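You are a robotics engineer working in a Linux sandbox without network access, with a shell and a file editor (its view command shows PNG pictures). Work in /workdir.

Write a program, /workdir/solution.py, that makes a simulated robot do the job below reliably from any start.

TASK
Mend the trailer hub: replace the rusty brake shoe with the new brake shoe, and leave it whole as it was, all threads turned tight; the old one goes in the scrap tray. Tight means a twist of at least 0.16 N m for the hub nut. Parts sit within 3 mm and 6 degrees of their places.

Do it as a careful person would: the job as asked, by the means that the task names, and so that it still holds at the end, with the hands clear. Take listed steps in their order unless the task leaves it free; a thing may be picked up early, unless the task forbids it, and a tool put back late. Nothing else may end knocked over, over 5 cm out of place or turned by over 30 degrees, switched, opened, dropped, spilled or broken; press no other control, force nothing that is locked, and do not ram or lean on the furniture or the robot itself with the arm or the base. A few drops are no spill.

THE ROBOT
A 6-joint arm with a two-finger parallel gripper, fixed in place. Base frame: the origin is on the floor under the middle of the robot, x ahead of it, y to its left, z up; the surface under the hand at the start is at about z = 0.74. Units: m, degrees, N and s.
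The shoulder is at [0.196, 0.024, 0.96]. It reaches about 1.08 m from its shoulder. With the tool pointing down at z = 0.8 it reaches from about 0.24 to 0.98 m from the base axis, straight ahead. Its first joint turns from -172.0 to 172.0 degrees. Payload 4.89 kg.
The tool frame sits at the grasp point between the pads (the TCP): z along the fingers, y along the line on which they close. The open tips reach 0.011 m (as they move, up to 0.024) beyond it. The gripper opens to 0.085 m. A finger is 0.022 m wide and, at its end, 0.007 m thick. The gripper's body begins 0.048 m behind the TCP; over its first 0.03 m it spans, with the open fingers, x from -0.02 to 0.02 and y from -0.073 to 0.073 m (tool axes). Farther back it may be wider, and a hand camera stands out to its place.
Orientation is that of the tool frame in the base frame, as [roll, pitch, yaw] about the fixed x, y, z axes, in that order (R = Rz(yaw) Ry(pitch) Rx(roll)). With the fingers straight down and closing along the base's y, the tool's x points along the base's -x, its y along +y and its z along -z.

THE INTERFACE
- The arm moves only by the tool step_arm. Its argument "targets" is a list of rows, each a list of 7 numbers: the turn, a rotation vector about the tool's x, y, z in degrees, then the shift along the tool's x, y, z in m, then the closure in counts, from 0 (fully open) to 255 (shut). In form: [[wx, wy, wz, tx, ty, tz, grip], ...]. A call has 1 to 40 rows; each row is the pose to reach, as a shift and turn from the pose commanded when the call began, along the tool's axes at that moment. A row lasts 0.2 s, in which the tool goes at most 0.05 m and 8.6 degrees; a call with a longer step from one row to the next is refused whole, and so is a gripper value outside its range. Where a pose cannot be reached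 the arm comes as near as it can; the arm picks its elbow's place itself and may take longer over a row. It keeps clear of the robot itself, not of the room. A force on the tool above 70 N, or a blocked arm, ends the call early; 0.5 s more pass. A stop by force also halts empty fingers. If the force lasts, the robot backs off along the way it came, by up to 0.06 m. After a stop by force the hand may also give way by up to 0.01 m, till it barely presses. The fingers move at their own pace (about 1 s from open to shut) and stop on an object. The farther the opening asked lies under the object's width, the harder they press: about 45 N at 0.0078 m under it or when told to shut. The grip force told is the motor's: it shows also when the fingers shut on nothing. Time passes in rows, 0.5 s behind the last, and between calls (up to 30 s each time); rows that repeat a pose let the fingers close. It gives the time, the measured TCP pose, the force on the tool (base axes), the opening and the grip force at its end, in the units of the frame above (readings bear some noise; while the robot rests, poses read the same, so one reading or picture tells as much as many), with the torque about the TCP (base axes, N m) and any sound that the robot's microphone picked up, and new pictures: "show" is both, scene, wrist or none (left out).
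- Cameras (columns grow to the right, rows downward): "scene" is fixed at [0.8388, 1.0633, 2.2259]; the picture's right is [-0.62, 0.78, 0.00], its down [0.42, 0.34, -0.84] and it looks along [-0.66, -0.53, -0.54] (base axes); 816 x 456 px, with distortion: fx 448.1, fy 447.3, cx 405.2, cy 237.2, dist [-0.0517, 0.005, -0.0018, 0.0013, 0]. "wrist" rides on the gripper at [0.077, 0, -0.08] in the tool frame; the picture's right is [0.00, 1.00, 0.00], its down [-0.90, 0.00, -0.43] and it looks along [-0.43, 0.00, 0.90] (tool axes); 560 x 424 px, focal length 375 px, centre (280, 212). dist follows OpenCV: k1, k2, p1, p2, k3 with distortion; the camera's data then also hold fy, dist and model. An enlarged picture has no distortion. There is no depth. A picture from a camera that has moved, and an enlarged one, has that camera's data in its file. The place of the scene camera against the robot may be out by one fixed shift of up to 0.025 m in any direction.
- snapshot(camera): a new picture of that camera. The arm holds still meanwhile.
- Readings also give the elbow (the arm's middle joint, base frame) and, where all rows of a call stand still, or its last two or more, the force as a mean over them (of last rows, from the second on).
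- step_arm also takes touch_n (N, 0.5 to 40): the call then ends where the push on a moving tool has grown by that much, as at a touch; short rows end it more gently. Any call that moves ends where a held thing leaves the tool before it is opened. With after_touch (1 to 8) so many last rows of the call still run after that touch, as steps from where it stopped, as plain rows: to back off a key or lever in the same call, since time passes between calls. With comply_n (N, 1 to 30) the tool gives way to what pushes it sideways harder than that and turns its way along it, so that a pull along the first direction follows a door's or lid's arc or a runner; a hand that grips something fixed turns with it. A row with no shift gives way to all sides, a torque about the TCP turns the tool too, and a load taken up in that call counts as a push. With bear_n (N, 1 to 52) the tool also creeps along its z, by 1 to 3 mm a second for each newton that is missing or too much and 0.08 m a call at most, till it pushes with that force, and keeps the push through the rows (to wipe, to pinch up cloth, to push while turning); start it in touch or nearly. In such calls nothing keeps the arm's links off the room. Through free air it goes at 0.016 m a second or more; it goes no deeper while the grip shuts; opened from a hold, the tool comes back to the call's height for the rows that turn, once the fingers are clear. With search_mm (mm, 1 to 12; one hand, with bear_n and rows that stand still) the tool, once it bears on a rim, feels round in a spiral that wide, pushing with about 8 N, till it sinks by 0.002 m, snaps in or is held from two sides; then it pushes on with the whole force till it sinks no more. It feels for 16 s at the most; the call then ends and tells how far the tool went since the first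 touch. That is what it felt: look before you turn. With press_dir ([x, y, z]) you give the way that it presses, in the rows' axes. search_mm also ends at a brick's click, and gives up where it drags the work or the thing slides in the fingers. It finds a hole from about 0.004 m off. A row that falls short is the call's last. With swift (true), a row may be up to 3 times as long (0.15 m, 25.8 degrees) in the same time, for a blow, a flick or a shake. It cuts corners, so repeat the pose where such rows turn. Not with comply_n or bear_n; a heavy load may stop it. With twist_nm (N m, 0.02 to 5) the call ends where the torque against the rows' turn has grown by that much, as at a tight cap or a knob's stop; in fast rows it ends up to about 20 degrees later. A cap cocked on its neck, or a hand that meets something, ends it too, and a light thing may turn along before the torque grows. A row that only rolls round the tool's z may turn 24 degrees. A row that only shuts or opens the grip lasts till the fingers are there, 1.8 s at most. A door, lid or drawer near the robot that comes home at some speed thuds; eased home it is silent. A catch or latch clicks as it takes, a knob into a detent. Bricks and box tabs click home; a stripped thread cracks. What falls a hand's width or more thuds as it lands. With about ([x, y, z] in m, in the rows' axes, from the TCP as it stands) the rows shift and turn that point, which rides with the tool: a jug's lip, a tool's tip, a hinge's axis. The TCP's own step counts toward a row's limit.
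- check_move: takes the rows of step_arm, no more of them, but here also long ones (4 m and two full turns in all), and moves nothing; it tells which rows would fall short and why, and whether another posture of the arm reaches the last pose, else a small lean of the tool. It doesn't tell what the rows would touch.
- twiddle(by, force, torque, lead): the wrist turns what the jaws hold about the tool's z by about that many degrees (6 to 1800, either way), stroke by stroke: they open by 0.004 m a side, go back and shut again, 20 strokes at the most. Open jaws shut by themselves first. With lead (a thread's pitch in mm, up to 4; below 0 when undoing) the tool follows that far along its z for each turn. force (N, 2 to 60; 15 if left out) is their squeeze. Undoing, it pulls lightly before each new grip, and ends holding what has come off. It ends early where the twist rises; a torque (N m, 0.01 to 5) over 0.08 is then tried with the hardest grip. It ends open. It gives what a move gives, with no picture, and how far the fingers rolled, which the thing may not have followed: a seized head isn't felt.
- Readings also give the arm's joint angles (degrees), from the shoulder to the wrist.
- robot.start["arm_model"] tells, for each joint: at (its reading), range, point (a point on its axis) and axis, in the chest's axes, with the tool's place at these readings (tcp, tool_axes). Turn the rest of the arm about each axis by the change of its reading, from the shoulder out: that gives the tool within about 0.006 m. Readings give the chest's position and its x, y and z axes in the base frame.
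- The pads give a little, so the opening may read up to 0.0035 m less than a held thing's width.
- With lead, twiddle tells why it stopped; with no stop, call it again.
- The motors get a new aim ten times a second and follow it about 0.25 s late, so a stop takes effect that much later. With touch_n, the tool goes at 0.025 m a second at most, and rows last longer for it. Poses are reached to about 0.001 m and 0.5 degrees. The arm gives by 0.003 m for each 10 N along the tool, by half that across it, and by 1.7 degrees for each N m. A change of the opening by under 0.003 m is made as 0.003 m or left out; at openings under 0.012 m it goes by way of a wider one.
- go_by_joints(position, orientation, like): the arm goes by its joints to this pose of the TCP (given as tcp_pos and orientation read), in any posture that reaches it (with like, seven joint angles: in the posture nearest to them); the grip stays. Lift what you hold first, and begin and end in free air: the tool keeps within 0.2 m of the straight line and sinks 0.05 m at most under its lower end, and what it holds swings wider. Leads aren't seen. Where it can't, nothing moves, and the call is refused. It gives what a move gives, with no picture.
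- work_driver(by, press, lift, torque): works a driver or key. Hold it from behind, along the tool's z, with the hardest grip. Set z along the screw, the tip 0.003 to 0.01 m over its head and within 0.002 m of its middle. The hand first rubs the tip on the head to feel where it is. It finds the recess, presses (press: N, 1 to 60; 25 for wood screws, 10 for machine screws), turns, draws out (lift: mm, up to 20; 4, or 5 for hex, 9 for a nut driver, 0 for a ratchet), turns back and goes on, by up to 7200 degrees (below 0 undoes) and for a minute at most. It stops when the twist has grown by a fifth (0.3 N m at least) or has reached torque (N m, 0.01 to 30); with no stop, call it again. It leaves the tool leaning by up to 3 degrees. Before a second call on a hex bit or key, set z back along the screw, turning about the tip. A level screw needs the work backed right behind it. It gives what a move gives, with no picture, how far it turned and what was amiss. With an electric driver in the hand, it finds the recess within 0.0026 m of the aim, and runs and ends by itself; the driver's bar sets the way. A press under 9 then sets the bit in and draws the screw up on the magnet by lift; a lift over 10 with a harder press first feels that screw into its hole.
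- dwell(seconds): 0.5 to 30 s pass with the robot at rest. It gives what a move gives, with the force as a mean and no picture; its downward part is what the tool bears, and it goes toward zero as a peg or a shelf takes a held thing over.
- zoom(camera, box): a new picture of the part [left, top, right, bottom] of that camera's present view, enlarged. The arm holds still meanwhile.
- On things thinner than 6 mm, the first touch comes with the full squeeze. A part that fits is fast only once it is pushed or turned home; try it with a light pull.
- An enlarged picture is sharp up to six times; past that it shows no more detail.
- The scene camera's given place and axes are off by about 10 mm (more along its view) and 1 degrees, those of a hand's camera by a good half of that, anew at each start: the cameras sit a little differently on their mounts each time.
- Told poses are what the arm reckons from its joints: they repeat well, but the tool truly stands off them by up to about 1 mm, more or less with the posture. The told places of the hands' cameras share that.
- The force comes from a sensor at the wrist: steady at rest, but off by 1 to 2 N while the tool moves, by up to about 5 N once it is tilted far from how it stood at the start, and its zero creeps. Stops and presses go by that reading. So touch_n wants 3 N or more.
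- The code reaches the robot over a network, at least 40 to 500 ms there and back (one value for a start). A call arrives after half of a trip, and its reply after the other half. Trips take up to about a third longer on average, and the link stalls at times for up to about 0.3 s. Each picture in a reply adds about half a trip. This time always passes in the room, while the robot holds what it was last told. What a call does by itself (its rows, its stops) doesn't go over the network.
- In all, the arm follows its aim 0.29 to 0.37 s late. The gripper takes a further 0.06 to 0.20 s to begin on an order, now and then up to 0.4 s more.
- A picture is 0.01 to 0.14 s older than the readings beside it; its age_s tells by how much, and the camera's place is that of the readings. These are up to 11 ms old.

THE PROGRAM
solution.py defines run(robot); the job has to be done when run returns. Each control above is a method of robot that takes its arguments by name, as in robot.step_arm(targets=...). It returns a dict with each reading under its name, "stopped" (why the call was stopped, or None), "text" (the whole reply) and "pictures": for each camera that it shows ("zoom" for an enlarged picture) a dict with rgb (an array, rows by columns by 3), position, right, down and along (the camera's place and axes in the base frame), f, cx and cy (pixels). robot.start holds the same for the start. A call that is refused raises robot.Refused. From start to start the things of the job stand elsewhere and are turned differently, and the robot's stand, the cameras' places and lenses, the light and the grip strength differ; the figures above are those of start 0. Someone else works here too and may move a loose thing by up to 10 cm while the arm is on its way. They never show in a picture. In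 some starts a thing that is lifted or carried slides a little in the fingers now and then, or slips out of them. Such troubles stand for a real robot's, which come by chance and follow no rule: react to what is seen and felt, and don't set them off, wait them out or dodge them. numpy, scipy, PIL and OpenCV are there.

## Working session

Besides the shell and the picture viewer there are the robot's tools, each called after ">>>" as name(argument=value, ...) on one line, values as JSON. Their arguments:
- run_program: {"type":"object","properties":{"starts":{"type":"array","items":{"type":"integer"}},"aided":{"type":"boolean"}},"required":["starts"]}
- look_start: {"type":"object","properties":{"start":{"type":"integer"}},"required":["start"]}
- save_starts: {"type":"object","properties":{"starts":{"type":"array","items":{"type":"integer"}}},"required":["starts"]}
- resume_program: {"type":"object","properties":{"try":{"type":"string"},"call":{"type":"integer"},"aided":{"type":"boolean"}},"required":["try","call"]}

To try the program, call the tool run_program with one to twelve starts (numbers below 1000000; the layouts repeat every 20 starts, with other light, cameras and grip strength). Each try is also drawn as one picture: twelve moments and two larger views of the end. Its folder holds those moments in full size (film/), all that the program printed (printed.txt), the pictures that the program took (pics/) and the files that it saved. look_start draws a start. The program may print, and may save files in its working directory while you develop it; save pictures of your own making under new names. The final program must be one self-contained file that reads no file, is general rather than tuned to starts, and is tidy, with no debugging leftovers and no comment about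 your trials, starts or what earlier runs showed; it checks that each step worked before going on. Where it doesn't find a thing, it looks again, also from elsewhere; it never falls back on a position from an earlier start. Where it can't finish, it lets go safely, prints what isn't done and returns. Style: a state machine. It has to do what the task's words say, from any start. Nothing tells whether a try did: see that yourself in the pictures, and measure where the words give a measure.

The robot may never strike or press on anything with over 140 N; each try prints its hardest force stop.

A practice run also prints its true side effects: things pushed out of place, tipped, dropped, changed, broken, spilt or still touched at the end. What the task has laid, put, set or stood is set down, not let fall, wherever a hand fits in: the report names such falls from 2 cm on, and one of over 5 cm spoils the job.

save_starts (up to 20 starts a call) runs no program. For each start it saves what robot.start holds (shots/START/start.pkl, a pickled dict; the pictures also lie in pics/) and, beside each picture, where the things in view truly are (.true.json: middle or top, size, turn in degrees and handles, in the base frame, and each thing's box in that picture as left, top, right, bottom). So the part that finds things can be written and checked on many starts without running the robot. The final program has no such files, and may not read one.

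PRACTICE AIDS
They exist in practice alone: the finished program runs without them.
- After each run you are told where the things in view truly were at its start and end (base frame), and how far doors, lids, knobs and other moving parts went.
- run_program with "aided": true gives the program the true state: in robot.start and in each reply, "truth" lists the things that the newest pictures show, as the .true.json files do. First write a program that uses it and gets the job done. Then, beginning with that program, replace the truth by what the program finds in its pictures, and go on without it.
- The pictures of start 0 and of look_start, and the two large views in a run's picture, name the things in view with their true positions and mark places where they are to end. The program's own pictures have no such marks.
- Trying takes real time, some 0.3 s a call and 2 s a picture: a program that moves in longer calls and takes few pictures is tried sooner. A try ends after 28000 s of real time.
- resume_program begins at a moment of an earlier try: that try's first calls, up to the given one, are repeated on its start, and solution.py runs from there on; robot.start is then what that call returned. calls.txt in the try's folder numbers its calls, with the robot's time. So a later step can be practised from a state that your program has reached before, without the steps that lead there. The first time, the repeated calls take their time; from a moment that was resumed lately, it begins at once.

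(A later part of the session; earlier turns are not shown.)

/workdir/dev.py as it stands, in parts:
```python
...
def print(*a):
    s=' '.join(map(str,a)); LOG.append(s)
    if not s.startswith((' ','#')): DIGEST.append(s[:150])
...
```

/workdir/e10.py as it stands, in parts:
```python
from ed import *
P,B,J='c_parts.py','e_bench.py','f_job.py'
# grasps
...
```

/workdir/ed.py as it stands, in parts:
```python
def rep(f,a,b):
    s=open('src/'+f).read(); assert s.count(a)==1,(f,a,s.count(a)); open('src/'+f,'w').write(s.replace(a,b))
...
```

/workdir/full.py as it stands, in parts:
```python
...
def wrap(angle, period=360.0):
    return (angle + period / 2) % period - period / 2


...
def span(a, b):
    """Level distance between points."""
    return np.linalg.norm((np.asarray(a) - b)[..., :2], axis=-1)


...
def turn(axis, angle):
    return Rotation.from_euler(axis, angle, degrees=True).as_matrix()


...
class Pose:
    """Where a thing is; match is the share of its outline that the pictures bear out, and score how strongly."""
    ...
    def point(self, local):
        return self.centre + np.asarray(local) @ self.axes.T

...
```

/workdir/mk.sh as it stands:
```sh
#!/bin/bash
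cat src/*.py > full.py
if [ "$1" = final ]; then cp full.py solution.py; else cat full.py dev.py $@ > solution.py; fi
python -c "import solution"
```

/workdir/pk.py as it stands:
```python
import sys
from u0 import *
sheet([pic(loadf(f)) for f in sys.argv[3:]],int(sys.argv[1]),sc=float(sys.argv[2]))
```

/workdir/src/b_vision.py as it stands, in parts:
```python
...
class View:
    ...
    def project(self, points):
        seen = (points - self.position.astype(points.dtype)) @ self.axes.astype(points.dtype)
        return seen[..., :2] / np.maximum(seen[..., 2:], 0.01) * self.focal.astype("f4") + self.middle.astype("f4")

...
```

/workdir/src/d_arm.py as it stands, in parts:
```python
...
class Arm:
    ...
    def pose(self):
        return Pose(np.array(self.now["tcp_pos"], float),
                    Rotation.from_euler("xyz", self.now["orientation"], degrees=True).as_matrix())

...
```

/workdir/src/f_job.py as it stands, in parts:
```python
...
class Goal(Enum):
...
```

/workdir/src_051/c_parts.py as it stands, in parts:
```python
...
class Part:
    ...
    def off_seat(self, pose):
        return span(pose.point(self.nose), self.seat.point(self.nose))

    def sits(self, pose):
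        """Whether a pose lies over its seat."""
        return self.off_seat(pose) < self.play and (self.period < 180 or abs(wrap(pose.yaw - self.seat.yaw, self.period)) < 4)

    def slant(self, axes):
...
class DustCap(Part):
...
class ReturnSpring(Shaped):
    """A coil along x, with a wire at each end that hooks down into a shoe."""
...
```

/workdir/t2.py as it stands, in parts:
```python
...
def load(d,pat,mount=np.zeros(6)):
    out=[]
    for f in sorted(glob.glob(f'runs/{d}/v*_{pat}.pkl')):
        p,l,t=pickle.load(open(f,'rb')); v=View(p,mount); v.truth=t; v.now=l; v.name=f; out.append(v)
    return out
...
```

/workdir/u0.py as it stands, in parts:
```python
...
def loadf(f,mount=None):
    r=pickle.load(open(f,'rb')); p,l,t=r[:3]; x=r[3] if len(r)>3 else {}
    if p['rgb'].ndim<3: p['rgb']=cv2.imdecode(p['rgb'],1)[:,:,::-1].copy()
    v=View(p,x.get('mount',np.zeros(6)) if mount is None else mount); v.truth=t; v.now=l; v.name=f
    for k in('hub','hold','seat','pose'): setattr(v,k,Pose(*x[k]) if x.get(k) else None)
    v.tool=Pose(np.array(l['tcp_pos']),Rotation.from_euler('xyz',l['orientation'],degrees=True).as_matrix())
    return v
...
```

View /workdir/runs/053_start316/film.png

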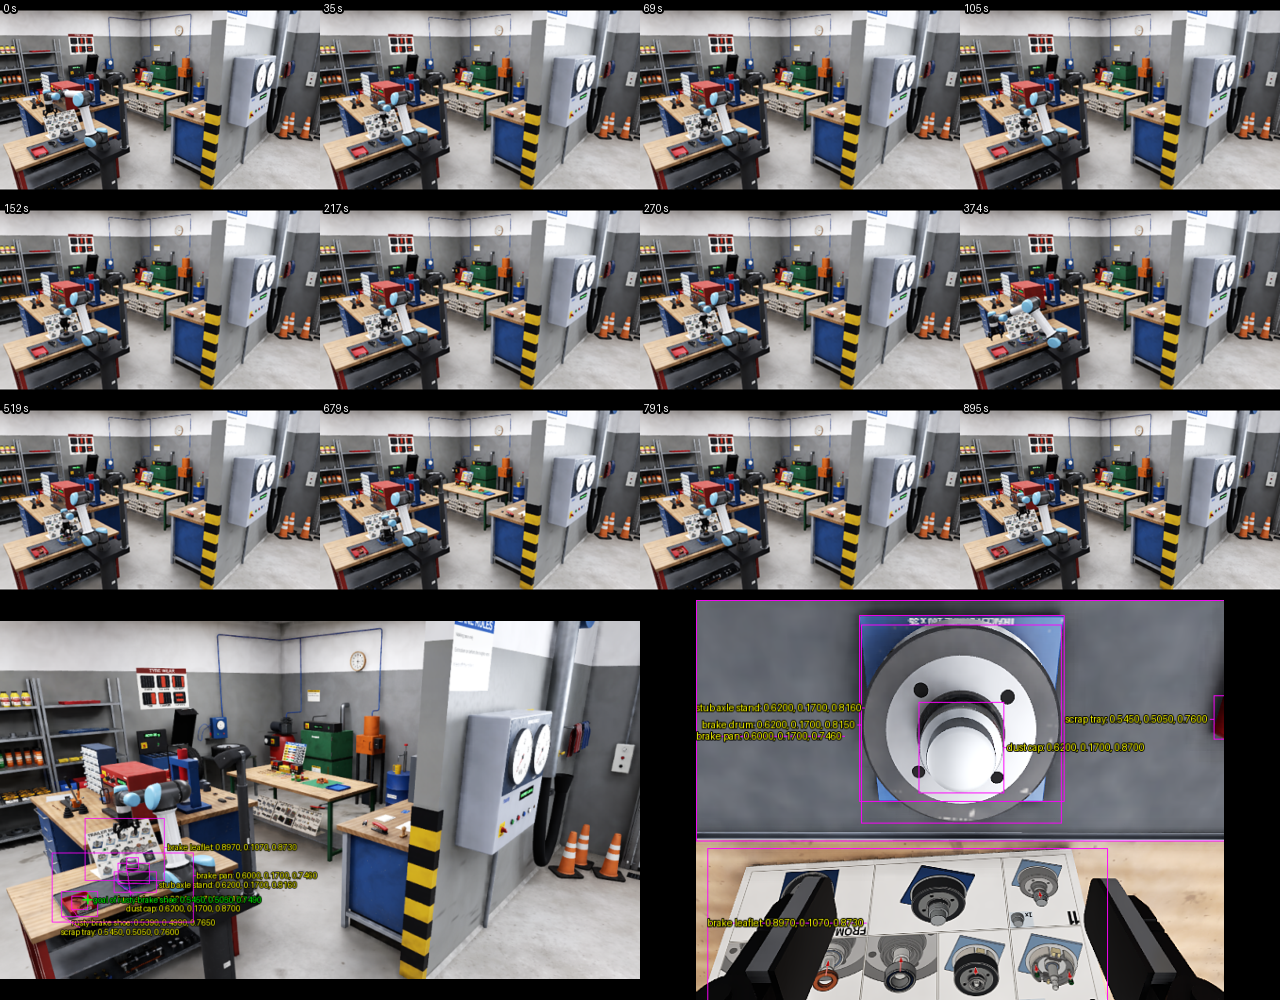

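```bash
cd /workdir && python lg.py 053_start316 7 22; python lg.py 053_start318 14 15 19; python lg.py 053_start323 22;  awk '/^#23/,/^#24/' runs/053_start313/log.txt | cut -c1-200; awk '/^#22/,/^#23/' runs/053_start316/log.txt | cut -c1-200; awk '/^#15/,/^#16/' runs/053_start318/log.txt | cut -c1-200; python pk.py 3 0.7 runs/053_start316/v0{20,61,62,63,64,65}*
```

```text
== 053_start316 END t 895.0 calls 510
#7 take off the brake drum t=236 call=135
  LOCATE v19 1.00/.61d.5t0 seated no truth
  GRIP w=.0661 yaw 90 lean 0 cost .0 fits True short 1
  SET_DOWN v20 (-260 -39 110)
  LOCATE v20 1.00/.55d.2t0 (-260 -40 50) tilt 0 no truth
#22 fit the brake drum t=593 call=382
  LOCATE v61 1.00/.59d.1t0 (-260 -40 50) tilt 0 no truth
  GRIP w=.0661 yaw 90 lean 0 cost .0 fits True short -0
   1x in (0.5 0.1 -0.3) [3.6 2.1 0.7]
  INSERT v64 .66/.32d.2t0 (-0 0 141)
  LOCATE v65 1.00/.60d.8t0 seated no truth
== 053_start318 END t 874.2 calls 563
#14 scrap the rusty brake shoe t=329 call=223
  LOCATE v34 1.00/.41d.7t0 seated no truth
  GRIP w=.0066 yaw 70 lean 0 cost .0 fits False short -0
  SET_DOWN v35 (306 108 88)
  LOCATE v35 .66/.28d1.7t0 S[.98/.44] (317 87 20) tilt 43 no truth
  APPROACH v36 S[.98/.44] S[.95/.45] S[1.00/.45] .92/.43d.2t1 (316 83 20) tilt 2 no truth
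#15 fit the new brake shoe t=371 call=250
  LOCATE v38 S[1.00/.57] (152 -63 18) tilt 1 no truth
  GRIP w=.0066 yaw 149 lean 0 cost .0 fits True short 0
fit the new brake shoe: the arm was stopped: out of reach
  SET_DOWN v41 (171 24 84)
  LOCATE v41 1.00/.59d.8t0 (189 44 16) tilt 0 no truth
  GRIP w=.0066 yaw 90 lean 0 cost .0 fits True short -0
   1x in (0.5 -0.7 1.6) [ 0.1 -0.2  0.6]
  INSERT v44 .98/.56d.4t0 1.00/.73d2.9t2 (-68 -26 115)
  LOCATE v45 .82/.43d.4t0 seated no truth
#19 fit the steady cap t=541 call=376
  LOCATE v61 1.00/.34d.1t0 (-146 60 5) tilt 0 no truth
  GRIP w=.0161 yaw -180 lean 0 cost .0 fits True short -0
  INSERT v64 .94/.26d1.5t0 (-57 0 109)
fit the steady cap: it has slid in the fingers
  SET_DOWN v65 (-144 61 65)
  LOCATE v65 1.00/.35d.7t0 (-146 60 5) tilt 0 no truth
  GRIP w=.0161 yaw -180 lean 0 cost .0 fits True short 0
   1x in (0.5 0.1 0.7) [0.  0.7 0. ]
  INSERT v68 .94/.27d.2t0 (-56 -1 128)
      [422] step_arm ['heard: snap']  F [-3.4, 3.2, 19.4] w .0084 at (-57 0 95)
  PRESS fast True
  LOCATE v69 1.00/.37d.3t0 seated no truth
== 053_start323 END t 977.5 calls 533
#22 fit the brake drum t=647 call=389
  LOCATE v63 1.00/.61d.4t0 (-260 -40 50) tilt 0 no truth
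  GRIP w=.066 yaw 90 lean 0 cost .0 fits True short 0
fit the brake drum: it has left the fingers
  LOCATE v66 S[1.00/.55] (-222 -34 51) tilt 0 no truth
  GRIP w=.066 yaw 90 lean 0 cost .0 fits True short -0
   1x in (-0.2 0.4 -0.3) [-1.4  0.4  3.4]
  INSERT v69 .69/.35d.4t0 (-0 1 140)
  LOCATE v70 1.00/.62d.4t0 seated no truth
#23 fit the small bearing t=652 call=408
  LOCATE v67 1.00/0.48d0.4t0 (-160 137 7) tilt 0 no truth
  GRIP w=0.0467 yaw 90 lean 0 cost 0.0 fits True short -1
      in (0.3 -0.5 10.3) [ 0.8 -0.7 -0.5]
      in (0.3 -0.2 8.6) [ 1.1 -2.8  0.6]
      in (0.4 -0.4 6.3) [ 0.6 -0.9 -0.9]
      in (0.1 -0.2 5.0) [ 3.2 -3.6  0.1]
      in (0.3 -0.3 3.2) [ 4.1 -3.4 -1.9]
  INSERT v70 1.00/0.31d1.2t0 (0 2 175)
  PRESS fast True
  LOCATE v71 0.78/0.31d0.5t0 seated no truth
#24 fit the thrust washer t=699 call=440
#22 fit the brake drum t=593 call=382
  LOCATE v61 1.00/0.59d0.1t0 (-260 -40 50) tilt 0 no truth
  GRIP w=0.0661 yaw 90 lean 0 cost 0.0 fits True short -0
      in (0.5 0.1 -0.3) [3.6 2.1 0.7]
  INSERT v64 0.66/0.32d0.2t0 (-0 0 141)
  LOCATE v65 1.00/0.60d0.8t0 seated no truth
#23 fit the small bearing t=627 call=405
#15 fit the new brake shoe t=371 call=250
  LOCATE v38 0.00/0.01d1.1t3 S[1.00/0.57] (152 -63 18) tilt 1 no truth
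  GRIP w=0.0066 yaw 149 lean 0 cost 0.0 fits True short 0
fit the new brake shoe: the arm was stopped: out of reach
  RECOVER v41 (134 -35 209)
  SET_DOWN v41 (171 24 84)
  LOCATE v41 1.00/0.59d0.8t0 (189 44 16) tilt 0 no truth
  GRIP w=0.0066 yaw 90 lean 0 cost 0.0 fits True short -0
      in (0.5 -0.7 1.6) [ 0.1 -0.2  0.6]
  INSERT v44 0.98/0.56d0.4t0 1.00/0.73d2.9t2 (-68 -26 115)
  LOCATE v45 0.82/0.43d0.4t0 seated no truth
#16 fit the return spring t=454 call=303
```

View /workdir/m.png

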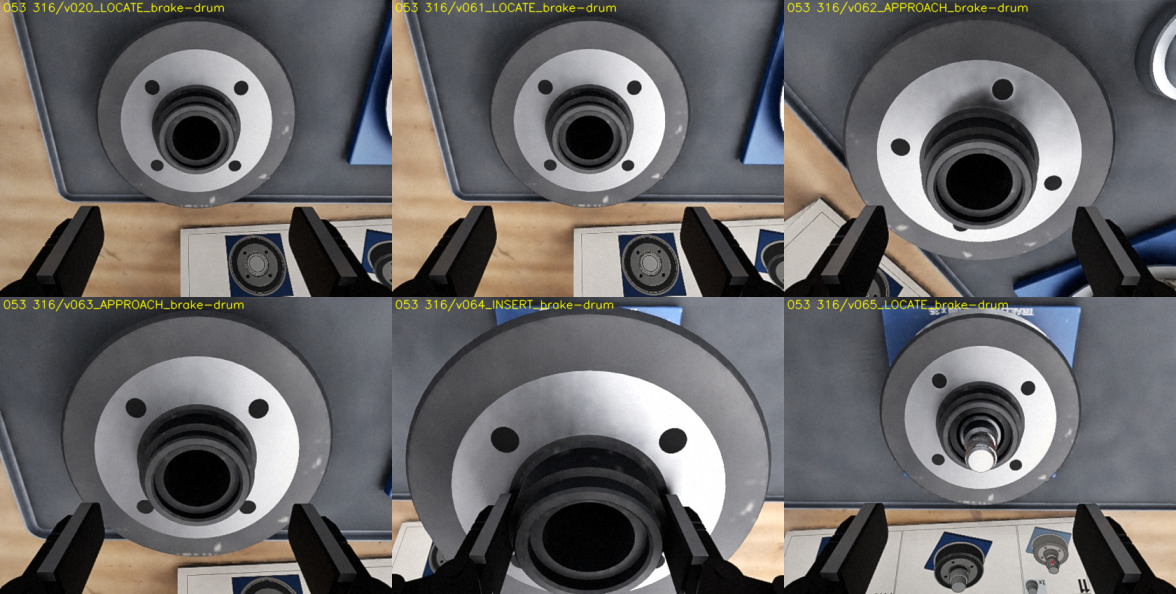

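```bash
cd /workdir && cat > inner.py <<'EOF'
import sys
from u0 import *
# the last look at the open brake, and at the tightened nut
A=[];B=[]
for run in sorted(glob.glob('runs/'+sys.argv[1])):
    for pat,L,z,r in(('LOCATE_steady-cap',A,.05,.098),('LOCATE_hub-nut',B,.13,.04)):
        F=sorted(glob.glob(f'{run}/v*{pat}.pkl'))
        if not F: continue
        v=loadf(F[-1]); c=v.hub.point([0,0,z]); q=v.project(c); s=r*v.focal[0]/np.linalg.norm(v.position-c); n=380 if L is A else 126
        M=np.array([[n/2/s,0,n/2-q[0]*n/2/s],[0,n/2/s,n/2-q[1]*n/2/s]]); im=cv2.warpAffine(v.picture['rgb'][:,:,::-1],M,(n,n),flags=cv2.INTER_CUBIC)
        cv2.putText(im,run[-3:],(4,16),0,.55,(0,255,255),1,16); L.append(im)
while len(A)%4: A.append(A[0]*0)
top=np.vstack([np.hstack(A[i:i+4]) for i in range(0,len(A),4)]); b=np.hstack(B); b=np.pad(b,((0,0),(0,top.shape[1]-b.shape[1]),(0,0)))
cv2.imwrite('m.png',np.vstack([top,b]))
EOF
python inner.py '053*'; ls *.py | tr '\n' ' '; cat drop2.py | head -40
```

```text
arm.py arm_dbg.py ck.py collect.py crop.py dev.py drop1.py drop2.py e0.py e1.py e10.py e2.py e3.py e4.py e5.py e53.py e6.py e7.py e8.py e9.py ed.py flip1.py full.py h0.py h1.py h10.py h11.py h2.py h3.py h4.py h5.py h6.py h7.py h8.py h9.py inner.py lg.py lib.py mock.py mock2.py mont.py ortho.py pk.py res.py sheet.py sheet2.py shoe1.py solution.py t1.py t10.py t2.py t3.py t4.py t5.py t6.py t7.py t8.py t9.py u0.py u1.py u2.py u3.py w1.py w2.py w3.py w4.py w5.py w6.py w7.py x1.py x2.py x3.py x4.py CAP=950
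def DROP(J,r):
    if J.test=='cap':
        return r.uniform(.05,.33) if J.goal is Goal.PARKED or r.random()<.3 else None
    if isinstance(J.part,ReturnSpring) and J.step>=13: return r.uniform(.02,.25 if J.part is J.springs[1] else .17) if r.random()<.75 else None
def prepare(J,spy):
    J.test='cap' if spy.start['tcp_pos'][1]>-.2 else 'spring'
    if J.test=='cap': J.plan=J.plan[:3]+[(Goal.PARKED,J.dust_cap),(Goal.FITTED,J.dust_cap)]*6
    else: J.plan=J.plan[:9]+([(Goal.PARKED,s) for s in J.springs]+[(Goal.FITTED,s) for s in J.springs[::-1]])*5
    f=ReturnSpring.grasps; spy.drag=True
    def grasps(s,pose):
        G=f(s,pose)
        if J.grasp and not J.grasp.lifts and spy.state=='APPROACH' and spy.k>spy.dragk+2: spy.drag=False
        if spy.drag and span(pose.centre,J.hub.centre)>.09 and any(not g.lifts for g in G):
            if J.grasp.lifts: spy.dragk=spy.k
            return [g for g in G if not g.lifts]
        return G
    ReturnSpring.grasps=grasps; spy.dragk=10**6
```

View /workdir/m.png

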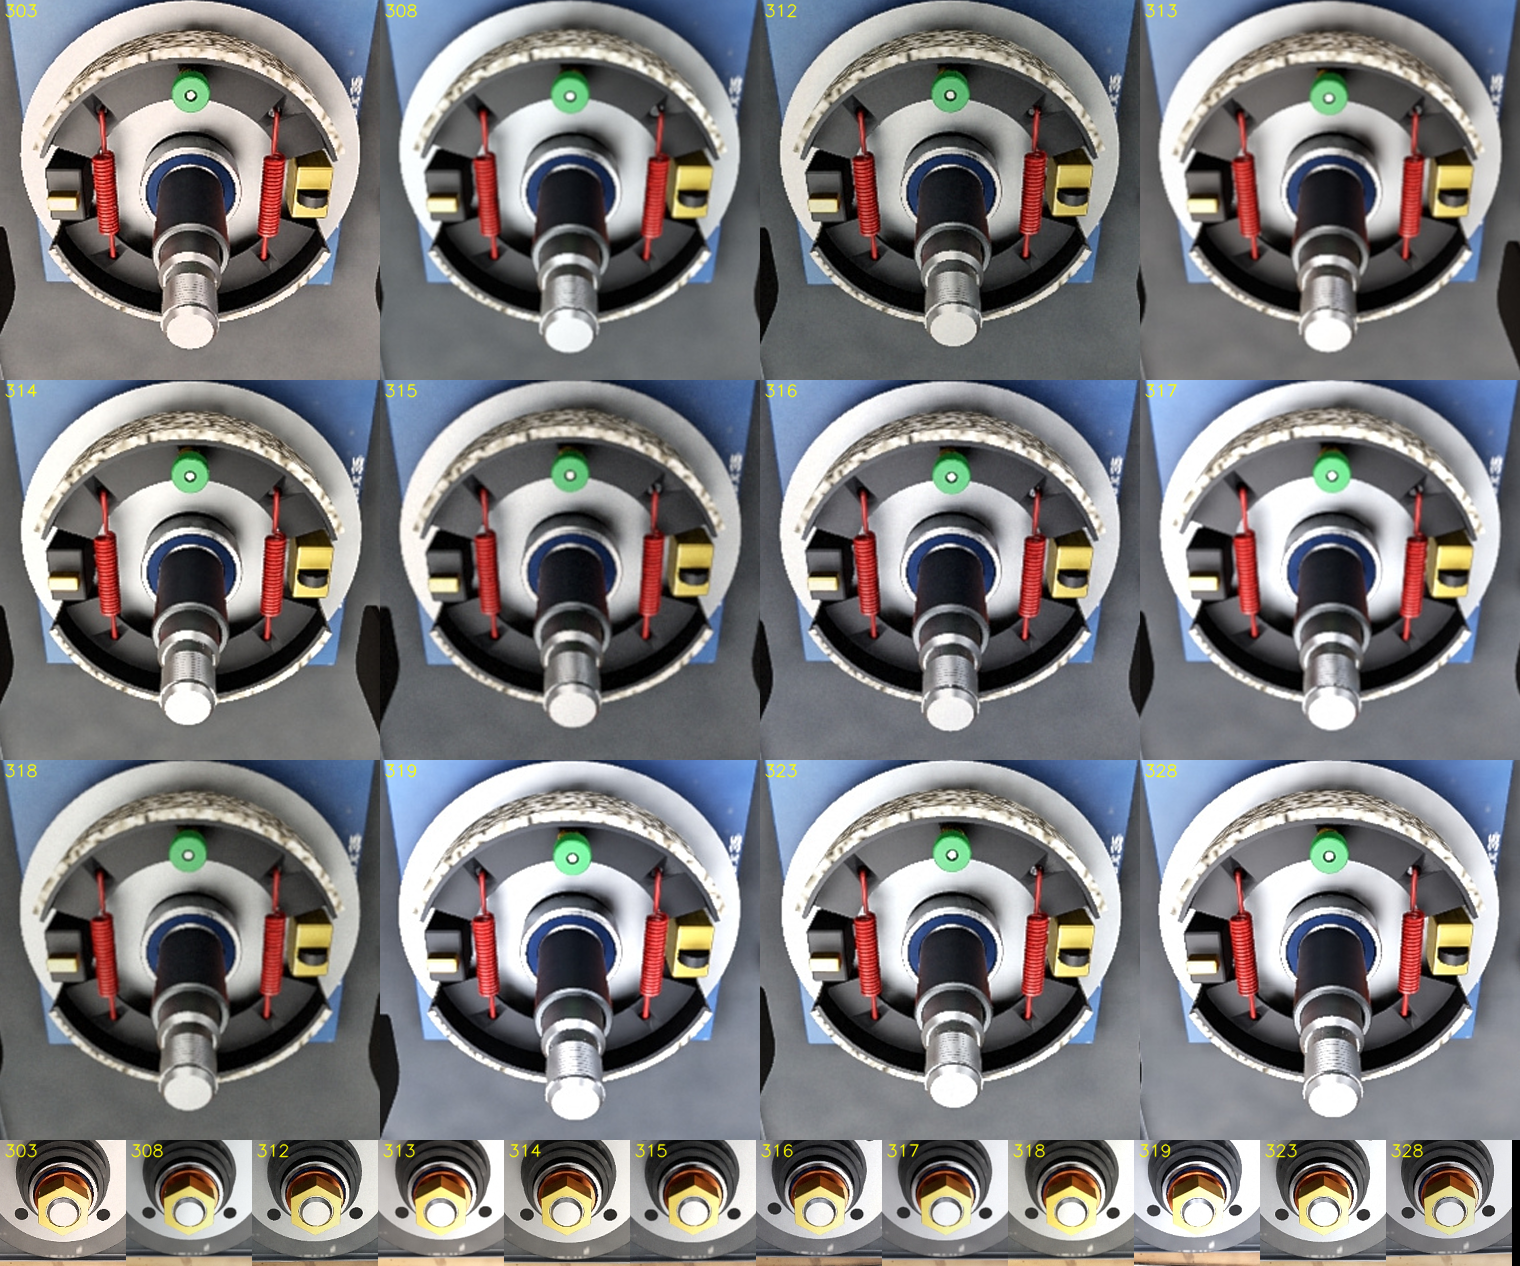

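```bash
cd /workdir && grep -h -A1 twiddle runs/053*/log.txt | grep -v '^--' | cut -c1-170 | sed 's/\[[0-9]*\]//; s/F \[.*\] w/w/' | sort | uniq -c | sort -rn | head -30; cat ck.py; cat flip1.py; cat drop1.py
```

```text
     12   TIGHTEN fast True
      3        twiddle [] the twist at the wrist rose to the torque asked for w 0.0456 at (0 -0 153)
      2        twiddle []  w 0.0452 at (0 -0 153)
      1        twiddle [] the twist at the wrist rose to the torque asked for w 0.0456 at (-0 0 152)
      1        twiddle [] the twist at the wrist rose to the torque asked for w 0.0455 at (1 -0 151)
      1        twiddle [] the twist at the wrist rose to the torque asked for w 0.0455 at (0 -1 152)
      1        twiddle [] the twist at the wrist rose to the torque asked for w 0.0455 at (-0 -0 153)
      1        twiddle [] the twist at the wrist rose to the torque asked for w 0.0453 at (0 -0 151)
      1        twiddle [] the twist at the wrist rose to the torque asked for w 0.0452 at (0 0 153)
      1        twiddle [] the twist at the wrist rose to the torque asked for w 0.0452 at (0 -0 152)
      1        twiddle [] the twist at the wrist rose to the torque asked for w 0.0451 at (-0 0 152)
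      1        twiddle [] the twist at the wrist rose to the torque asked for w 0.0451 at (-0 0 151)
      1        twiddle []  w 0.0453 at (0 -1 153)
      1        twiddle []  w 0.0452 at (0 1 154)
      1        twiddle []  w 0.0452 at (-0 0 154)
      1        twiddle []  w 0.0452 at (-0 0 153)
      1        twiddle []  w 0.0451 at (1 0 152)
      1        twiddle []  w 0.0451 at (0 0 153)
      1        twiddle []  w 0.0451 at (0 -0 153)
      1        twiddle []  w 0.0451 at (-0 0 153)
      1        twiddle []  w 0.0451 at (-0 0 152)
      1        twiddle []  w 0.0451 at (-0 -0 153)
CHECKPOINT='gASVDRwAAAAAAAB9lCiMBW1vdW50lIwWbnVtcHkuX2NvcmUubXVsdGlhcnJheZSMDF9yZWNvbnN0cnVjdJSTlIwFbnVtcHmUjAduZGFycmF5lJOUSwCFlEMBYpSHlFKUKEsBSwaFlGgFjAVkdHlwZZSTlIwCZjiUiYiHlFKUKEsDjAE8lE5OTkr/////Sv////9LAHSUYolDMBGWdvET3V+/g1ON7MM/Zj+2qQSoTkdtv8Ne1TEoEEm/iYPmuJV/fr9sW27a/wNyP5R0lGKMA2h1YpSMAWOUjARQb3NllIaUUSmBlH2UKIwGY2VudHJllGgEaAdLAIWUaAmHlFKUKEsBSwOFlGgRiUMYwZYx2fVF5T/nxZIU+RTSv3+utmJ/2ec/lHSUYowEYXhlc5RoBGgHSwCFlGgJh5RSlChLAUsDSwOGlGgRiUNItHC45/OY5j/C8kVNRqjmvwAAAAAAAAAAwvJFTUao5j+0cLjn85jmPwAAAAAAAAAAAAAAAAAAAAAAAAAAAAAAAAAAAAAAAPA/lHSUYowFbWF0Y2iURwAAAAAAAAAAjAVzY29yZZRHAAAAAAAAAAB1YowFYmVuY2iUaBeMBUJlbmNolIaUUSmBlH2UKGgWaBqMBnRoaW5nc5RdlChoF4wHRHVzdENhcJSGlFEpgZR9lCiMBHBvc2WUaBdoGIaUUSmBlH2UKGgcaARoB0sAhZRoCYeUUpQoSwFLA4WUaBGJQxhRkVPn4DzaP3tsa14b/Ne/DEYldQKa6D+UdJRiaCNoBGgHSwCFlGgJh5RSlChLAUsDSwOGlGgRiUNI3KuI4PM/5z8kGd/BxvzlvwAAAAAAAAAAJRnfwcb85T/cq4jg8z/nPwAAAAAAAAAAAAAAAAAAAAAAAAAAAAAAAP///////+8/lHSUYmgqaAKMBnNjYWxhcpSTlGgRQwjIVgQNJ3XvP5SGlFKUaCtoSGgRQwhBw0ndqwzhP5SGlFKUdWKMBHNlYXSUaBdoGIaUUSmBlH2UKGgcaARoB0sAhZRoCYeUUpQoSwFLA4WUaBGJQxjBljHZ9UXlP+fFkhT5FNK/FPJBz2bV6z+UdJRiaCNoBGgHSwCFlGgJh5RSlChLAUsDSwOGlGgRiUNItHC45/OY5j/C8kVNRqjmvwAAAAAAAAAAwvJFTUao5j+0cLjn85jmPwAAAAAAAAAAAAAAAAAAAAAAAAAAAAAAAAAAAAAAAPA/lHSUYmgqRwAAAAAAAAAAaCtHAAAAAAAAAAB1YowEaGFuZJRHQGDibMDxz7aMBGdhemWUR0Bg4mzA8c+2jARzaWRllEdAYOJswPHPtowCdXCUTowEc3VyZZSIjAZzZWF0ZWSUiYwEZmFzdJSJdWJoF4wDTnV0lIaUUSmBlH2UKGg3aBdoGIaUUSmBlH2UKGgcaARoB0sAhZRoCYeUUpQoSwFLA4WUaBGJQxhWI8jLVE3hP9EojCMFS8q/J3UCmggb6D+UdJRiaCNoBGgHSwCFlGgJh5RSlChLAUsDSwOGlGgRiUNIlmcXaDKE5j9NiC/e5rzmvwAAAAAAAAAATYgv3ua85j+WZxdoMoTmPwAAAAAAAAAAAAAAAAAAAAAAAAAAAAAAAP7//////+8/lHSUYmgqaEhoEUMIAAAAAAAA8D+UhpRSlGgraEhoEUMId3d3dx0m6z+UhpRSlHViaE9oF2gYhpRRKYGUfZQoaBxoBGgHSwCFlGgJh5RSlChLAUsDhZRoEYlDGMGWMdn1ReU/58WSFPkU0r9S/Bhz1xLsP5R0lGJoI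2gEaAdLAIWUaAmHlFKUKEsBSwNLA4aUaBGJQ0i0cLjn85jmP8LyRU1GqOa/AAAAAAAAAADC8kVNRqjmP7RwuOfzmOY/AAAAAAAAAAAAAAAAAAAAAAAAAAAAAAAAAAAAAAAA8D+UdJRiaCpHAAAAAAAAAABoK0cAAAAAAAAAAHViaF9HQGDibMDxz7ZoYEdAYOJswPHPtmhhR0Bg4mzA8c+2aGJOaGOIaGSJaGWJdWJoF4wGV2FzaGVylIaUUSmBlH2UKGg3aBdoGIaUUSmBlH2UKGgcaARoB0sAhZRoCYeUUpQoSwFLA4WUaBGJQxjAZy9ID87iP/dVVMOAZcS//hhz1xLy5z+UdJRiaCNoBGgHSwCFlGgJh5RSlChLAUsDSwOGlGgRiUNInW9PUgeY5T/UHlTbo53nvwAAAAAAAAAA1B5U26Od5z+db09SB5jlPwAAAAAAAAAAAAAAAAAAAAAAAAAAAAAAAAAAAAAAAPA/lHSUYmgqaEhoEUMIAAAAAAAA8D+UhpRSlGgraEhoEUMI27Zt23qv5D+UhpRSlHViaE9oF2gYhpRRKYGUfZQoaBxoBGgHSwCFlGgJh5RSlChLAUsDhZRoEYlDGMGWMdn1ReU/58WSFPkU0r8ryxDHurjrP5R0lGJoI2gEaAdLAIWUaAmHlFKUKEsBSwNLA4aUaBGJQ0i0cLjn85jmP8LyRU1GqOa/AAAAAAAAAADC8kVNRqjmP7RwuOfzmOY/AAAAAAAAAAAAAAAAAAAAAAAAAAAAAAAAAAAAAAAA8D+UdJRiaCpHAAAAAAAAAABoK0cAAAAAAAAAAHViaF9HQGDibMDxz7ZoYEdAYOJswPHPtmhhR0Bg4mzA8c+2aGJOaGOIaGSJaGWJdWJoF4wHQmVhcmluZ5SGlFEpgZR9lChoN2gXaBiGlFEpgZR9lChoHGgEaAdLAIWUaAmHlFKUKEsBSwOFlGgRiUMYP07vABQP3T+k2k7tPiTTv7y4jQbwFug/lHSUYmgjaARoB0sAhZRoCYeUUpQoSwFLA0sDhpRoEYlDSEmQLtTB/eU/8zYgZgY/578AAAAAAAAAAPM2IGYGP+c/SZAu1MH95T8AAAAAAAAAAAAAAAAAAAAAAAAAAAAAAAAAAAAAAADwP5R0lGJoKmhIaBFDCAAAAAAAAPA/lIaUUpRoK2hIaBFDCAAAAKAP/tw/lIaUUpR1YmhPaBdoGIaUUSmBlH2UKGgcaARoB0sAhZRoCYeUUpQoSwFLA4WUaBGJQxjBljHZ9UXlP+fFkhT5FNK/b1Z9rrZi6z+UdJRiaCNoBGgHSwCFlGgJh5RSlChLAUsDSwOGlGgRiUNItHC45/OY5j/C8kVNRqjmvwAAAAAAAAAAwvJFTUao5j+0cLjn85jmPwAAAAAAAAAAAAAAAAAAAAAAAAAAAAAAAAAAAAAAAPA/lHSUYmgqRwAAAAAAAAAAaCtHAAAAAAAAAAB1YmhfR0Bg4mzA8c+2aGBHQGDibMDxz7ZoYUdAYOJswPHPtmhiTmhjiGhkiWhliXViaBeMBERydW2UhpRRKYGUfZQoaDdoF2gYhpRRKYGUfZQoaBxoBGgHSwCFlGgJh5RSlChLAUsDhZRoEYlDGMGWMdn1ReU/58WSFPkU0r8jH/RsVn3qP5R0lGJoI2gEaAdLAIWUaAmHlFKUKEsBSwNLA4aUaBGJQ0i0cLjn85jmP8LyRU1GqOa/AAAAAAAAAADC8kVNRqjmP7RwuOfzmOY/AAAAAAAAAAAAAAAAAAAAAAAAAAAAAAAAAAAAAAAA8D+UdJRiaCpHAAAAAAAAAABoK0cAAAAAAAAAAHViaE9o42hfR0Bg4mzA8c+2aGBHQGDibMDxz7ZoYUdAYOJswPHPtmhiTmhjiGhkiGhliHViaBeMBFRyYXmUhpRRKYGUfZQoaDdOaE9OaF9OaGBOaGFOaGJOaGOJaGSJaGWJdWJoF4wEU2hvZZSGlFEpgZR9lChoN05oT05oX05oYE5oYU5oYk5oY4loZIloZYl1YmWMBGRydW2UaOCMBWxldmVslGhIaBFDCH+utmJ/2ec/lIaUUpSMBXN0YW5klGgEaAdLAIWUaAmHlFKUKEsBS1dLBIaUaBGJQuAKAADBljHZ9UXlP+fFkhT5FNK/eS0hH/Rs7D+amZmZmZmJP8GWMdn1ReU/58WSFPkU0r8xTKYKRiXrP0w3iUFg5ZA/wZYx2fVF5T/nxZIU+RTSv5iyDHGsi+k/ObTIdr6fmj/BljHZ9UXlP+fFkhT5FNK/ddcS8kHP6D8K16NwPQq3P9ZVBLkOoeY/GhTNSeG5zr9mqmBUUifqP/yp8dJNYmA/rNde+dzq4z/BAT+EAc3Uv2aqYFRSJ+o//Knx0k1iYD/aXpzLJ0flP4YEfbhEJ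Nm/e1ioNc076D8730+Nl26SP0i44SpZsOQ/HpL5bXP31797WKg1zTvoPzvfT42XbpI/txEniooZ5D+2H3YjosrWv3tYqDXNO+g/O99PjZdukj8ma2zpu4LjP0+t8tjQndW/e1ioNc076D8730+Nl26SP5TEsUjt6+I/6Dpvjv9w1L97WKg1zTvoPzvfT42XbpI/Ax73px5V4j+AyOtDLkTTv3tYqDXNO+g/O99PjZdukj9ydzwHUL7hPxhWaPlcF9K/e1ioNc076D8730+Nl26SPw0Y3nCQ3eU/Y7cHd6f21797WKg1zTvoPzvfT42XbpI/fHEj0MFG5T/8RIQs1snWv3tYqDXNO+g/O99PjZdukj/rymgv86/kP5TSAOIEndW/e1ioNc076D8730+Nl26SP1kkro4kGeQ/LGB9lzNw1L97WKg1zTvoPzvfT42XbpI/yH3z7VWC4z/F7flMYkPTv3tYqDXNO+g/O99PjZdukj831zhNh+viP117dgKRFtK/e1ioNc076D8730+Nl26SP6Uwfqy4VOI/9gjzt7/p0L97WKg1zTvoPzvfT42XbpI/QdEfFvlz5j9AapI1CsnWv3tYqDXNO+g/O99PjZdukj+wKmV1Kt3lP9n3Dus4nNW/e1ioNc076D8730+Nl26SPx+EqtRbRuU/cYWLoGdv1L97WKg1zTvoPzvfT42XbpI/jd3vM42v5D8KEwhWlkLTv3tYqDXNO+g/O99PjZdukj/8NjWTvhjkP6KghAvFFdK/e1ioNc076D8730+Nl26SP2qQevLvgeM/Oi4BwfPo0L97WKg1zTvoPzvfT42XbpI/2em/USHr4j+md/vsRHjPv3tYqDXNO+g/O99PjZdukj91imG7YQrnPx4dHfRsm9W/e1ioNc076D8730+Nl26SP+TjphqTc+Y/tqqZqZtu1L97WKg1zTvoPzvfT42XbpI/Uj3secTc5T9POBZfykHTv3tYqDXNO+g/O99PjZdukj/BljHZ9UXlP+fFkhT5FNK/e1ioNc076D8730+Nl26SPzDwdjgnr+Q/gFMPyifo0L97WKg1zTvoPzvfT42XbpI/nkm8l1gY5D8wwhf/rHbPv3tYqDXNO+g/O99PjZdukj8NowH3iYHjP2DdEGoKHc2/e1ioNc076D8730+Nl26SP6lDo2DKoOc/+8+nss9t1L97WKg1zTvoPzvfT42XbpI/F53ov/sJ5z+UXSRo/kDTv3tYqDXNO+g/O99PjZdukj+G9i0fLXPmPyzroB0tFNK/e1ioNc076D8730+Nl26SP/VPc35e3OU/xHgd01vn0L97WKg1zTvoPzvfT42XbpI/Y6m43Y9F5T+6DDQRFXXPv3tYqDXNO+g/O99PjZdukj/SAv48wa7kP+onLXxyG82/e1ioNc076D8730+Nl26SP0FcQ5zyF+Q/HEMm58/Byr97WKg1zTvoPzvfT42XbpI/3fzkBTM36D/YgjJxMkDTv3tYqDXNO+g/O99PjZdukj9LViplZKDnP3EQryZhE9K/e1ioNc076D8730+Nl26SP7qvb8SVCec/CZ4r3I/m0L97WKg1zTvoPzvfT42XbpI/KQm1I8dy5j9DV1AjfXPPv3tYqDXNO+g/O99PjZdukj+XYvqC+NvlP3RySY7aGc2/e1ioNc076D8730+Nl26SPwa8P+IpReU/pY1C+TfAyr97WKg1zTvoPzvfT42XbpI/dRWFQVuu5D/WqDtklWbIv3tYqDXNO+g/O99PjZdukj8Qtiarm83oP7Y1vS+VEtK/e1ioNc076D8730+Nl26SP38PbArNNug/TsM55cPl0L97WKg1zTvoPzvfT42XbpI/7mixaf6f5z/NoWw15XHPv3tYqDXNO+g/O99PjZdukj9cwvbILwnnP/68ZaBCGM2/e1ioNc076D8730+Nl26SP8sbPChhcuY/L9heC6C+yr97WKg1zTvoPzvfT42XbpI/OnWBh5Lb5T9g81d2/WTIv3tYqDXNO+g/O99PjZdukj+ozsbmw0TlP5AOUeFaC8a/e1ioNc076D8730+Nl26SP5DLdkuJl+M/I0XO6C7s5L9WUiegibDrP7gehetRuJ4/AmJXdYyc5D9zVKyQgfDlv2iz6nO1FfA/uB6F61G4nj/0SgM2737kPzAx6hgsBOS/VlInoImw6z+4HoXrUbieP2Xh41/yg+U/gEDIwH4I5b9os+pztRXwP7gehetRuJ4/V8qPIFVm5T88HQZJKRzjv1ZSJ6CJsOs/uB6F61G4nj/IYHBKWGvmP4ws5PB7IOS/aLPqc7UV8D+4HoXrUbieP7pJHAu7TeY/SgkieSY04r9WUiegibDrP7gehetRuJ4/LOD8NL5S5z+aGAAheTjjv2iz6nO1F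fA/uB6F61G4nj8dyaj1IDXnP1b1PakjTOG/VlInoImw6z+4HoXrUbieP49fiR8kOug/pgQcUXZQ4r9os+pztRXwP7gehetRuJ4/gEg14IYc6D9j4VnZIGTgv1ZSJ6CJsOs/uB6F61G4nj/y3hUKiiHpP7PwN4FzaOG/aLPqc7UV8D+4HoXrUbieP+THwcrsA+k/4JrrEjz43r9WUiegibDrP7gehetRuJ4/Vl6i9O8I6j/A3FOxcIDgv2iz6nO1FfA/uB6F61G4nj9HR061UuvpP/pyI3M2KN2/VlInoImw6z+4HoXrUbieP7ndLt9V8Oo/mpHfwtsw379os+pztRXwP7gehetRuJ4/qsban7jS6j8US1vTMFjbv1ZSJ6CJsOs/uB6F61G4nj8cXbvJu9frP7NpFyPWYN2/aLPqc7UV8D+4HoXrUbiePw5GZ4oeuus/LSOTMyuI2b9WUiegibDrP7gehetRuJ4/f9xHtCG/7D/NQU+D0JDbv2iz6nO1FfA/uB6F61G4nj9xxfN0hKHsP0f7ypMluNe/VlInoImw6z+4HoXrUbieP+Jb1J6Hpu0/5hmH48rA2b9os+pztRXwP7gehetRuJ4/1ESAX+qI7T9h0wL0H+jVv1ZSJ6CJsOs/uB6F61G4nj9G22CJ7Y3uPwDyvkPF8Ne/aLPqc7UV8D+4HoXrUbiePzfEDEpQcO4/eqs6VBoY1L9WUiegibDrP7gehetRuJ4/qVrtc1N17z8ayvajvyDWv2iz6nO1FfA/uB6F61G4nj+aQ5k0tlfvP5ODcrQUSNK/VlInoImw6z+4HoXrUbiePwbtPK9cLvA/M6IuBLpQ1L9os+pztRXwP7gehetRuJ4/f+GSD44f8D+uW6oUD3jQv1ZSJ6CJsOs/uB6F61G4nj+4LIOkD6LwP056ZmS0gNK/aLPqc7UV8D+4HoXrUbiePzAh2QRBk/A/kGfE6RJQzb9WUiegibDrP7gehetRuJ4/aWzJmcIV8T9oUp7ErrDQv2iz6nO1FfA/uB6F61G4nj+UdJRidWKMCGR1c3RfY2FwlGg1aPlo4IwEdHJheZRo84wIb2xkX3Nob2WUaBeMCVJ1c3R5U2hvZZSGlFEpgZR9lChoN05oT05oX05oYE5oYU5oYk5oY4loZIloZYl1YowIbmV3X3Nob2WUaPeMCWh1Yl9wYXJ0c5RdlChoNWhoaJBouGjgZYwHc3ByaW5nc5RdlChoF4wMUmV0dXJuU3ByaW5nlIaUUSmBlH2UKGg3TmhPTmhfTmhgTmhhTmhiTmhjiWhkiWhliYwEaG9tZZRLAEe/pSVGCqZMMEc/q2RaHKwIMYeUjARzcG90lEc/s7ZFocrAg0c/s7ZFocrAg4aUdWJoF2oRAQAAhpRRKYGUfZQoaDdOaE9OaF9OaGBOaGFOaGJOaGOJaGSJaGWJahUBAABLAEc/pSVGCqZMMEc/q2RaHKwIMYeUahcBAABHv7O2RaHKwINHP7O2RaHKwIOGlHViZYwLYnJha2VfcGFydHOUXZQoaBeMCVN0ZWFkeUNhcJSGlFEpgZR9lChoN05oT05oX05oYE5oYU5oYk5oY4loZIloZYl1YmgXjAxTdGVhZHlTcHJpbmeUhpRRKYGUfZQoaDdOaE9OaF9OaGBOaGFOaGJOaGOJaGSJaGWJdWJqEwEAAGoaAQAAZYwEcGxhbpRdlCiMAWeUjANIVUKUhpRRToaUaioBAACMBlBBUktFRJSGlFFoNYaUaioBAABqLgEAAIaUUWhohpRqKgEAAGouAQAAhpRRaJCGlGoqAQAAai4BAACGlFFouIaUaioBAACMBkZJVFRFRJSGlFFouIaUaioBAABqNwEAAIaUUWiQhpRqKgEAAGo3AQAAhpRRaGiGlGoqAQAAai4BAACGlFFoaIaUaioBAABqLgEAAIaUUWiQhpRqKgEAAGouAQAAhpRRaLiGlGWMBHN0ZXCUSwWMBGdvYWyUaioBAABqNwEAAIaUUYwEcGFydJRouIwFZ3Jhc3CUaBeMBUdyYXNwlIaUUSmBlH2UKIwEdG9vbJRoF2gYhpRRKYGUfZQoaBxoBGgHSwCFlGgJh5RSlChLAUsDhZRoEYlDGMGWMdn1ReU/58WSFPkU0r9rwODzpwvsP5R0lGJoI2gEaAdLAIWUaAmHlFKUKEsBSwNLA4aUaBGJQ0jA8kVNRqjmv7VwuOfzmOY/RaIf/CvtmDy1cLjn85jmP8DyRU1GqOY/6DN4oxL+mDwAAAAAAAAAAAdcFDMmpqE8AAAAAAAA8L+UdJRiaCpHAAAAAAAAAABoK0cAAAAAAAAAAHVijAV3aWR0aJRHP6gQYk3S8aqMB29wZW5pbmeURz+uuFHrhR64jARjb3N0lGhIaBFDCAAAAAAAA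AAAlIaUUpSMBGZpdHOUiHVijARob2xklE6MBnJvdW5kc5RLAIwHcHJlc3Nlc5RLAIwHbWlyYWdlc5RdlIwGbWlzc2VzlF2UdX2UKIwDYWltlGgXaBiGlFEpgZR9lChoHGgEaAdLAIWUaAmHlFKUKEsBSwOFlGgRiUMYlkynYl4Q3T86AqmXiBbTvya05VyKK+w/lHSUYmgjaARoB0sAhZRoCYeUUpQoSwFLA0sDhpRoEYlDSJvHnZecpea/I64UDp+b5j9flLQj3EAoPyBtDAGfm+Y/hWiapJyl5j/QSk44WEYovwQeaUVDKDG/CPH8PkPolr6qCZrt///vv5R0lGJoKkcAAAAAAAAAAGgrRwAAAAAAAAAAdWKMA2dhcJRHP7XWOIZZSvWMC2xlYXN0X3dpZHRolE6MBnNvdW5kc5SMCmhlYXJkOiBwb3CUjARiYXNllGgEaAdLAIWUaAmHlFKUKEsBSwOFlGgRiUMY2qz6XG3Frj8tQxzr4jYaP5p3nKIjue4/lHSUYowJc2lkZV9zdGVwlGhIaBFDCJSvXwvVKME/lIaUUpSMCnJvbGxfbGltaXSUR0BloAAAAAAAdYaULg=='
def prepare(J,spy):
    cap,nut,washer,bearing,_=J.hub_parts
    def tt():
        o=[o for o in spy.truth if o['name']==J.part.name]; return o and (o[0]['tilt'],mm(J.hub.local(np.array(o[0]['centre']))))
    f=J.verdict
    def verdict():
        p=J.part
        if J.goal is Goal.FITTED and p is nut and tt() and not p.seated:
            if tt()[0]<20: p.up=-UP
            elif tt()[0]>160: p.up=None
            p.pose=p.face_up(p.pose)
        return f()
    J.verdict=verdict
    g=J.let_go
    def let_go(pose,side):
        if J.arm.aim.tilt<170:
            J.look(); print('  before',tt(),'tool',round(180-J.arm.aim.tilt),mm(J.hub.local(J.arm.pose.carry(J.hold).centre)),J.arm.force)
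        g(pose,side)
    J.let_go=let_go
    global ROUNDS; ROUNDS=8; J.plan=J.plan[:8]
SKIP=True
SKIP=True
def DROP(J,r):
    if r.random()>(.9 if isinstance(J.part,Shoe) else .35): return None
    return r.uniform(.03,.45 if isinstance(J.part,(Shoe,ReturnSpring,Drum,DustCap)) else .2 if J.part.ahead else .28)
def prepare(J,spy):
    cap=J.brake_parts[0]; spy.flip=spy.rng.random()<.4
    f=SteadyCap.note_face
    def note_face(s,view,pose):
        f(s,view,pose)
        if spy.flip and J.goal is Goal.FITTED and abs(pose.axes[2,2])>.96:
            if s.up is None: s.up=-UP
            else: spy.flip=False; print('FLIPPED')
    SteadyCap.note_face=note_face
```

```bash
cd /workdir && cat > e54.py <<'EOF'
from ed import *
rep('c_parts.py','''        """Whether a pose lies over its seat."""
        return self.off_seat(pose) < self.play and (self.period < 180 or abs(wrap(pose.yaw - self.seat.yaw, self.period)) < 4)
''','''        """Whether a pose lies over its seat, and is turned like it where that matters."""
        turned = self.period >= 90 and abs(wrap(pose.yaw - self.seat.yaw, self.period)) > 4
        return self.off_seat(pose) < self.play and not turned
''')
EOF
python e54.py; cat > test3.py <<'EOF'
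CAP=1000
def DROP(J,r):
    if J.test=='spring' and isinstance(J.part,ReturnSpring) and J.step>=13: return r.uniform(.1,.25 if J.part is J.springs[1] else .17) if r.random()<.75 else None
def prepare(J,spy):
    J.test='cap' if spy.start['tcp_pos'][1]>-.2 else 'spring'
    if J.test=='cap':
        J.plan=J.plan[:8]+J.plan[22:]; spy.flip=spy.twist=True
        sl=DustCap.slant
        def slant(s,axes):
            if s.pose.tilt>160 and s.sure and spy.flip and spy.state=='APPROACH': spy.flip=False; print('FLIPPED')
            return 180-sl(s,axes) if spy.flip and J.goal is Goal.FITTED else sl(s,axes)
        DustCap.slant=slant
        st=J.seat_tool
        def seat_tool():
            t=st()
            return Pose(t.centre,turn('z',8)@t.axes) if J.part is J.drum and J.rounds<2 else t
        J.seat_tool=seat_tool
        return
    J.plan=J.plan[:9]+([(Goal.PARKED,s) for s in J.springs]+[(Goal.FITTED,s) for s in J.springs[::-1]])*4
    f=ReturnSpring.grasps; spy.dragged=set()
    def grasps(s,pose):
        G=f(s,pose)
        if J.step not in spy.dragged and span(pose.centre,J.hub.centre)>.09 and any(not g.lifts for g in G): return [g for g in G if not g.lifts]
        return G
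    ReturnSpring.grasps=grasps
    g=J.grip
    def grip():
        if not J.grasp.lifts: spy.dragged.add(J.step); print('DRAG')
        return g()
    J.grip=grip
EOF
./mk.sh test3.py; python - <<'EOF'
import pickle
for n in range(20):
    s=pickle.load(open(f'/workdir/shots/{n}/start.pkl','rb')); print(n,round(s['tcp_pos'][1],2),end='; ')
EOF
```

```text
0 -0.53; 1 -0.17; 2 0.14; 3 -0.51; 4 -0.03; 5 -0.41; 6 -0.1; 7 -0.42; 8 0.12; 9 -0.32; 10 -0.2; 11 -0.28; 12 -0.32; 13 -0.17; 14 0.05; 15 -0.12; 16 -0.11; 17 -0.42; 18 0.16; 19 -0.39; 
```

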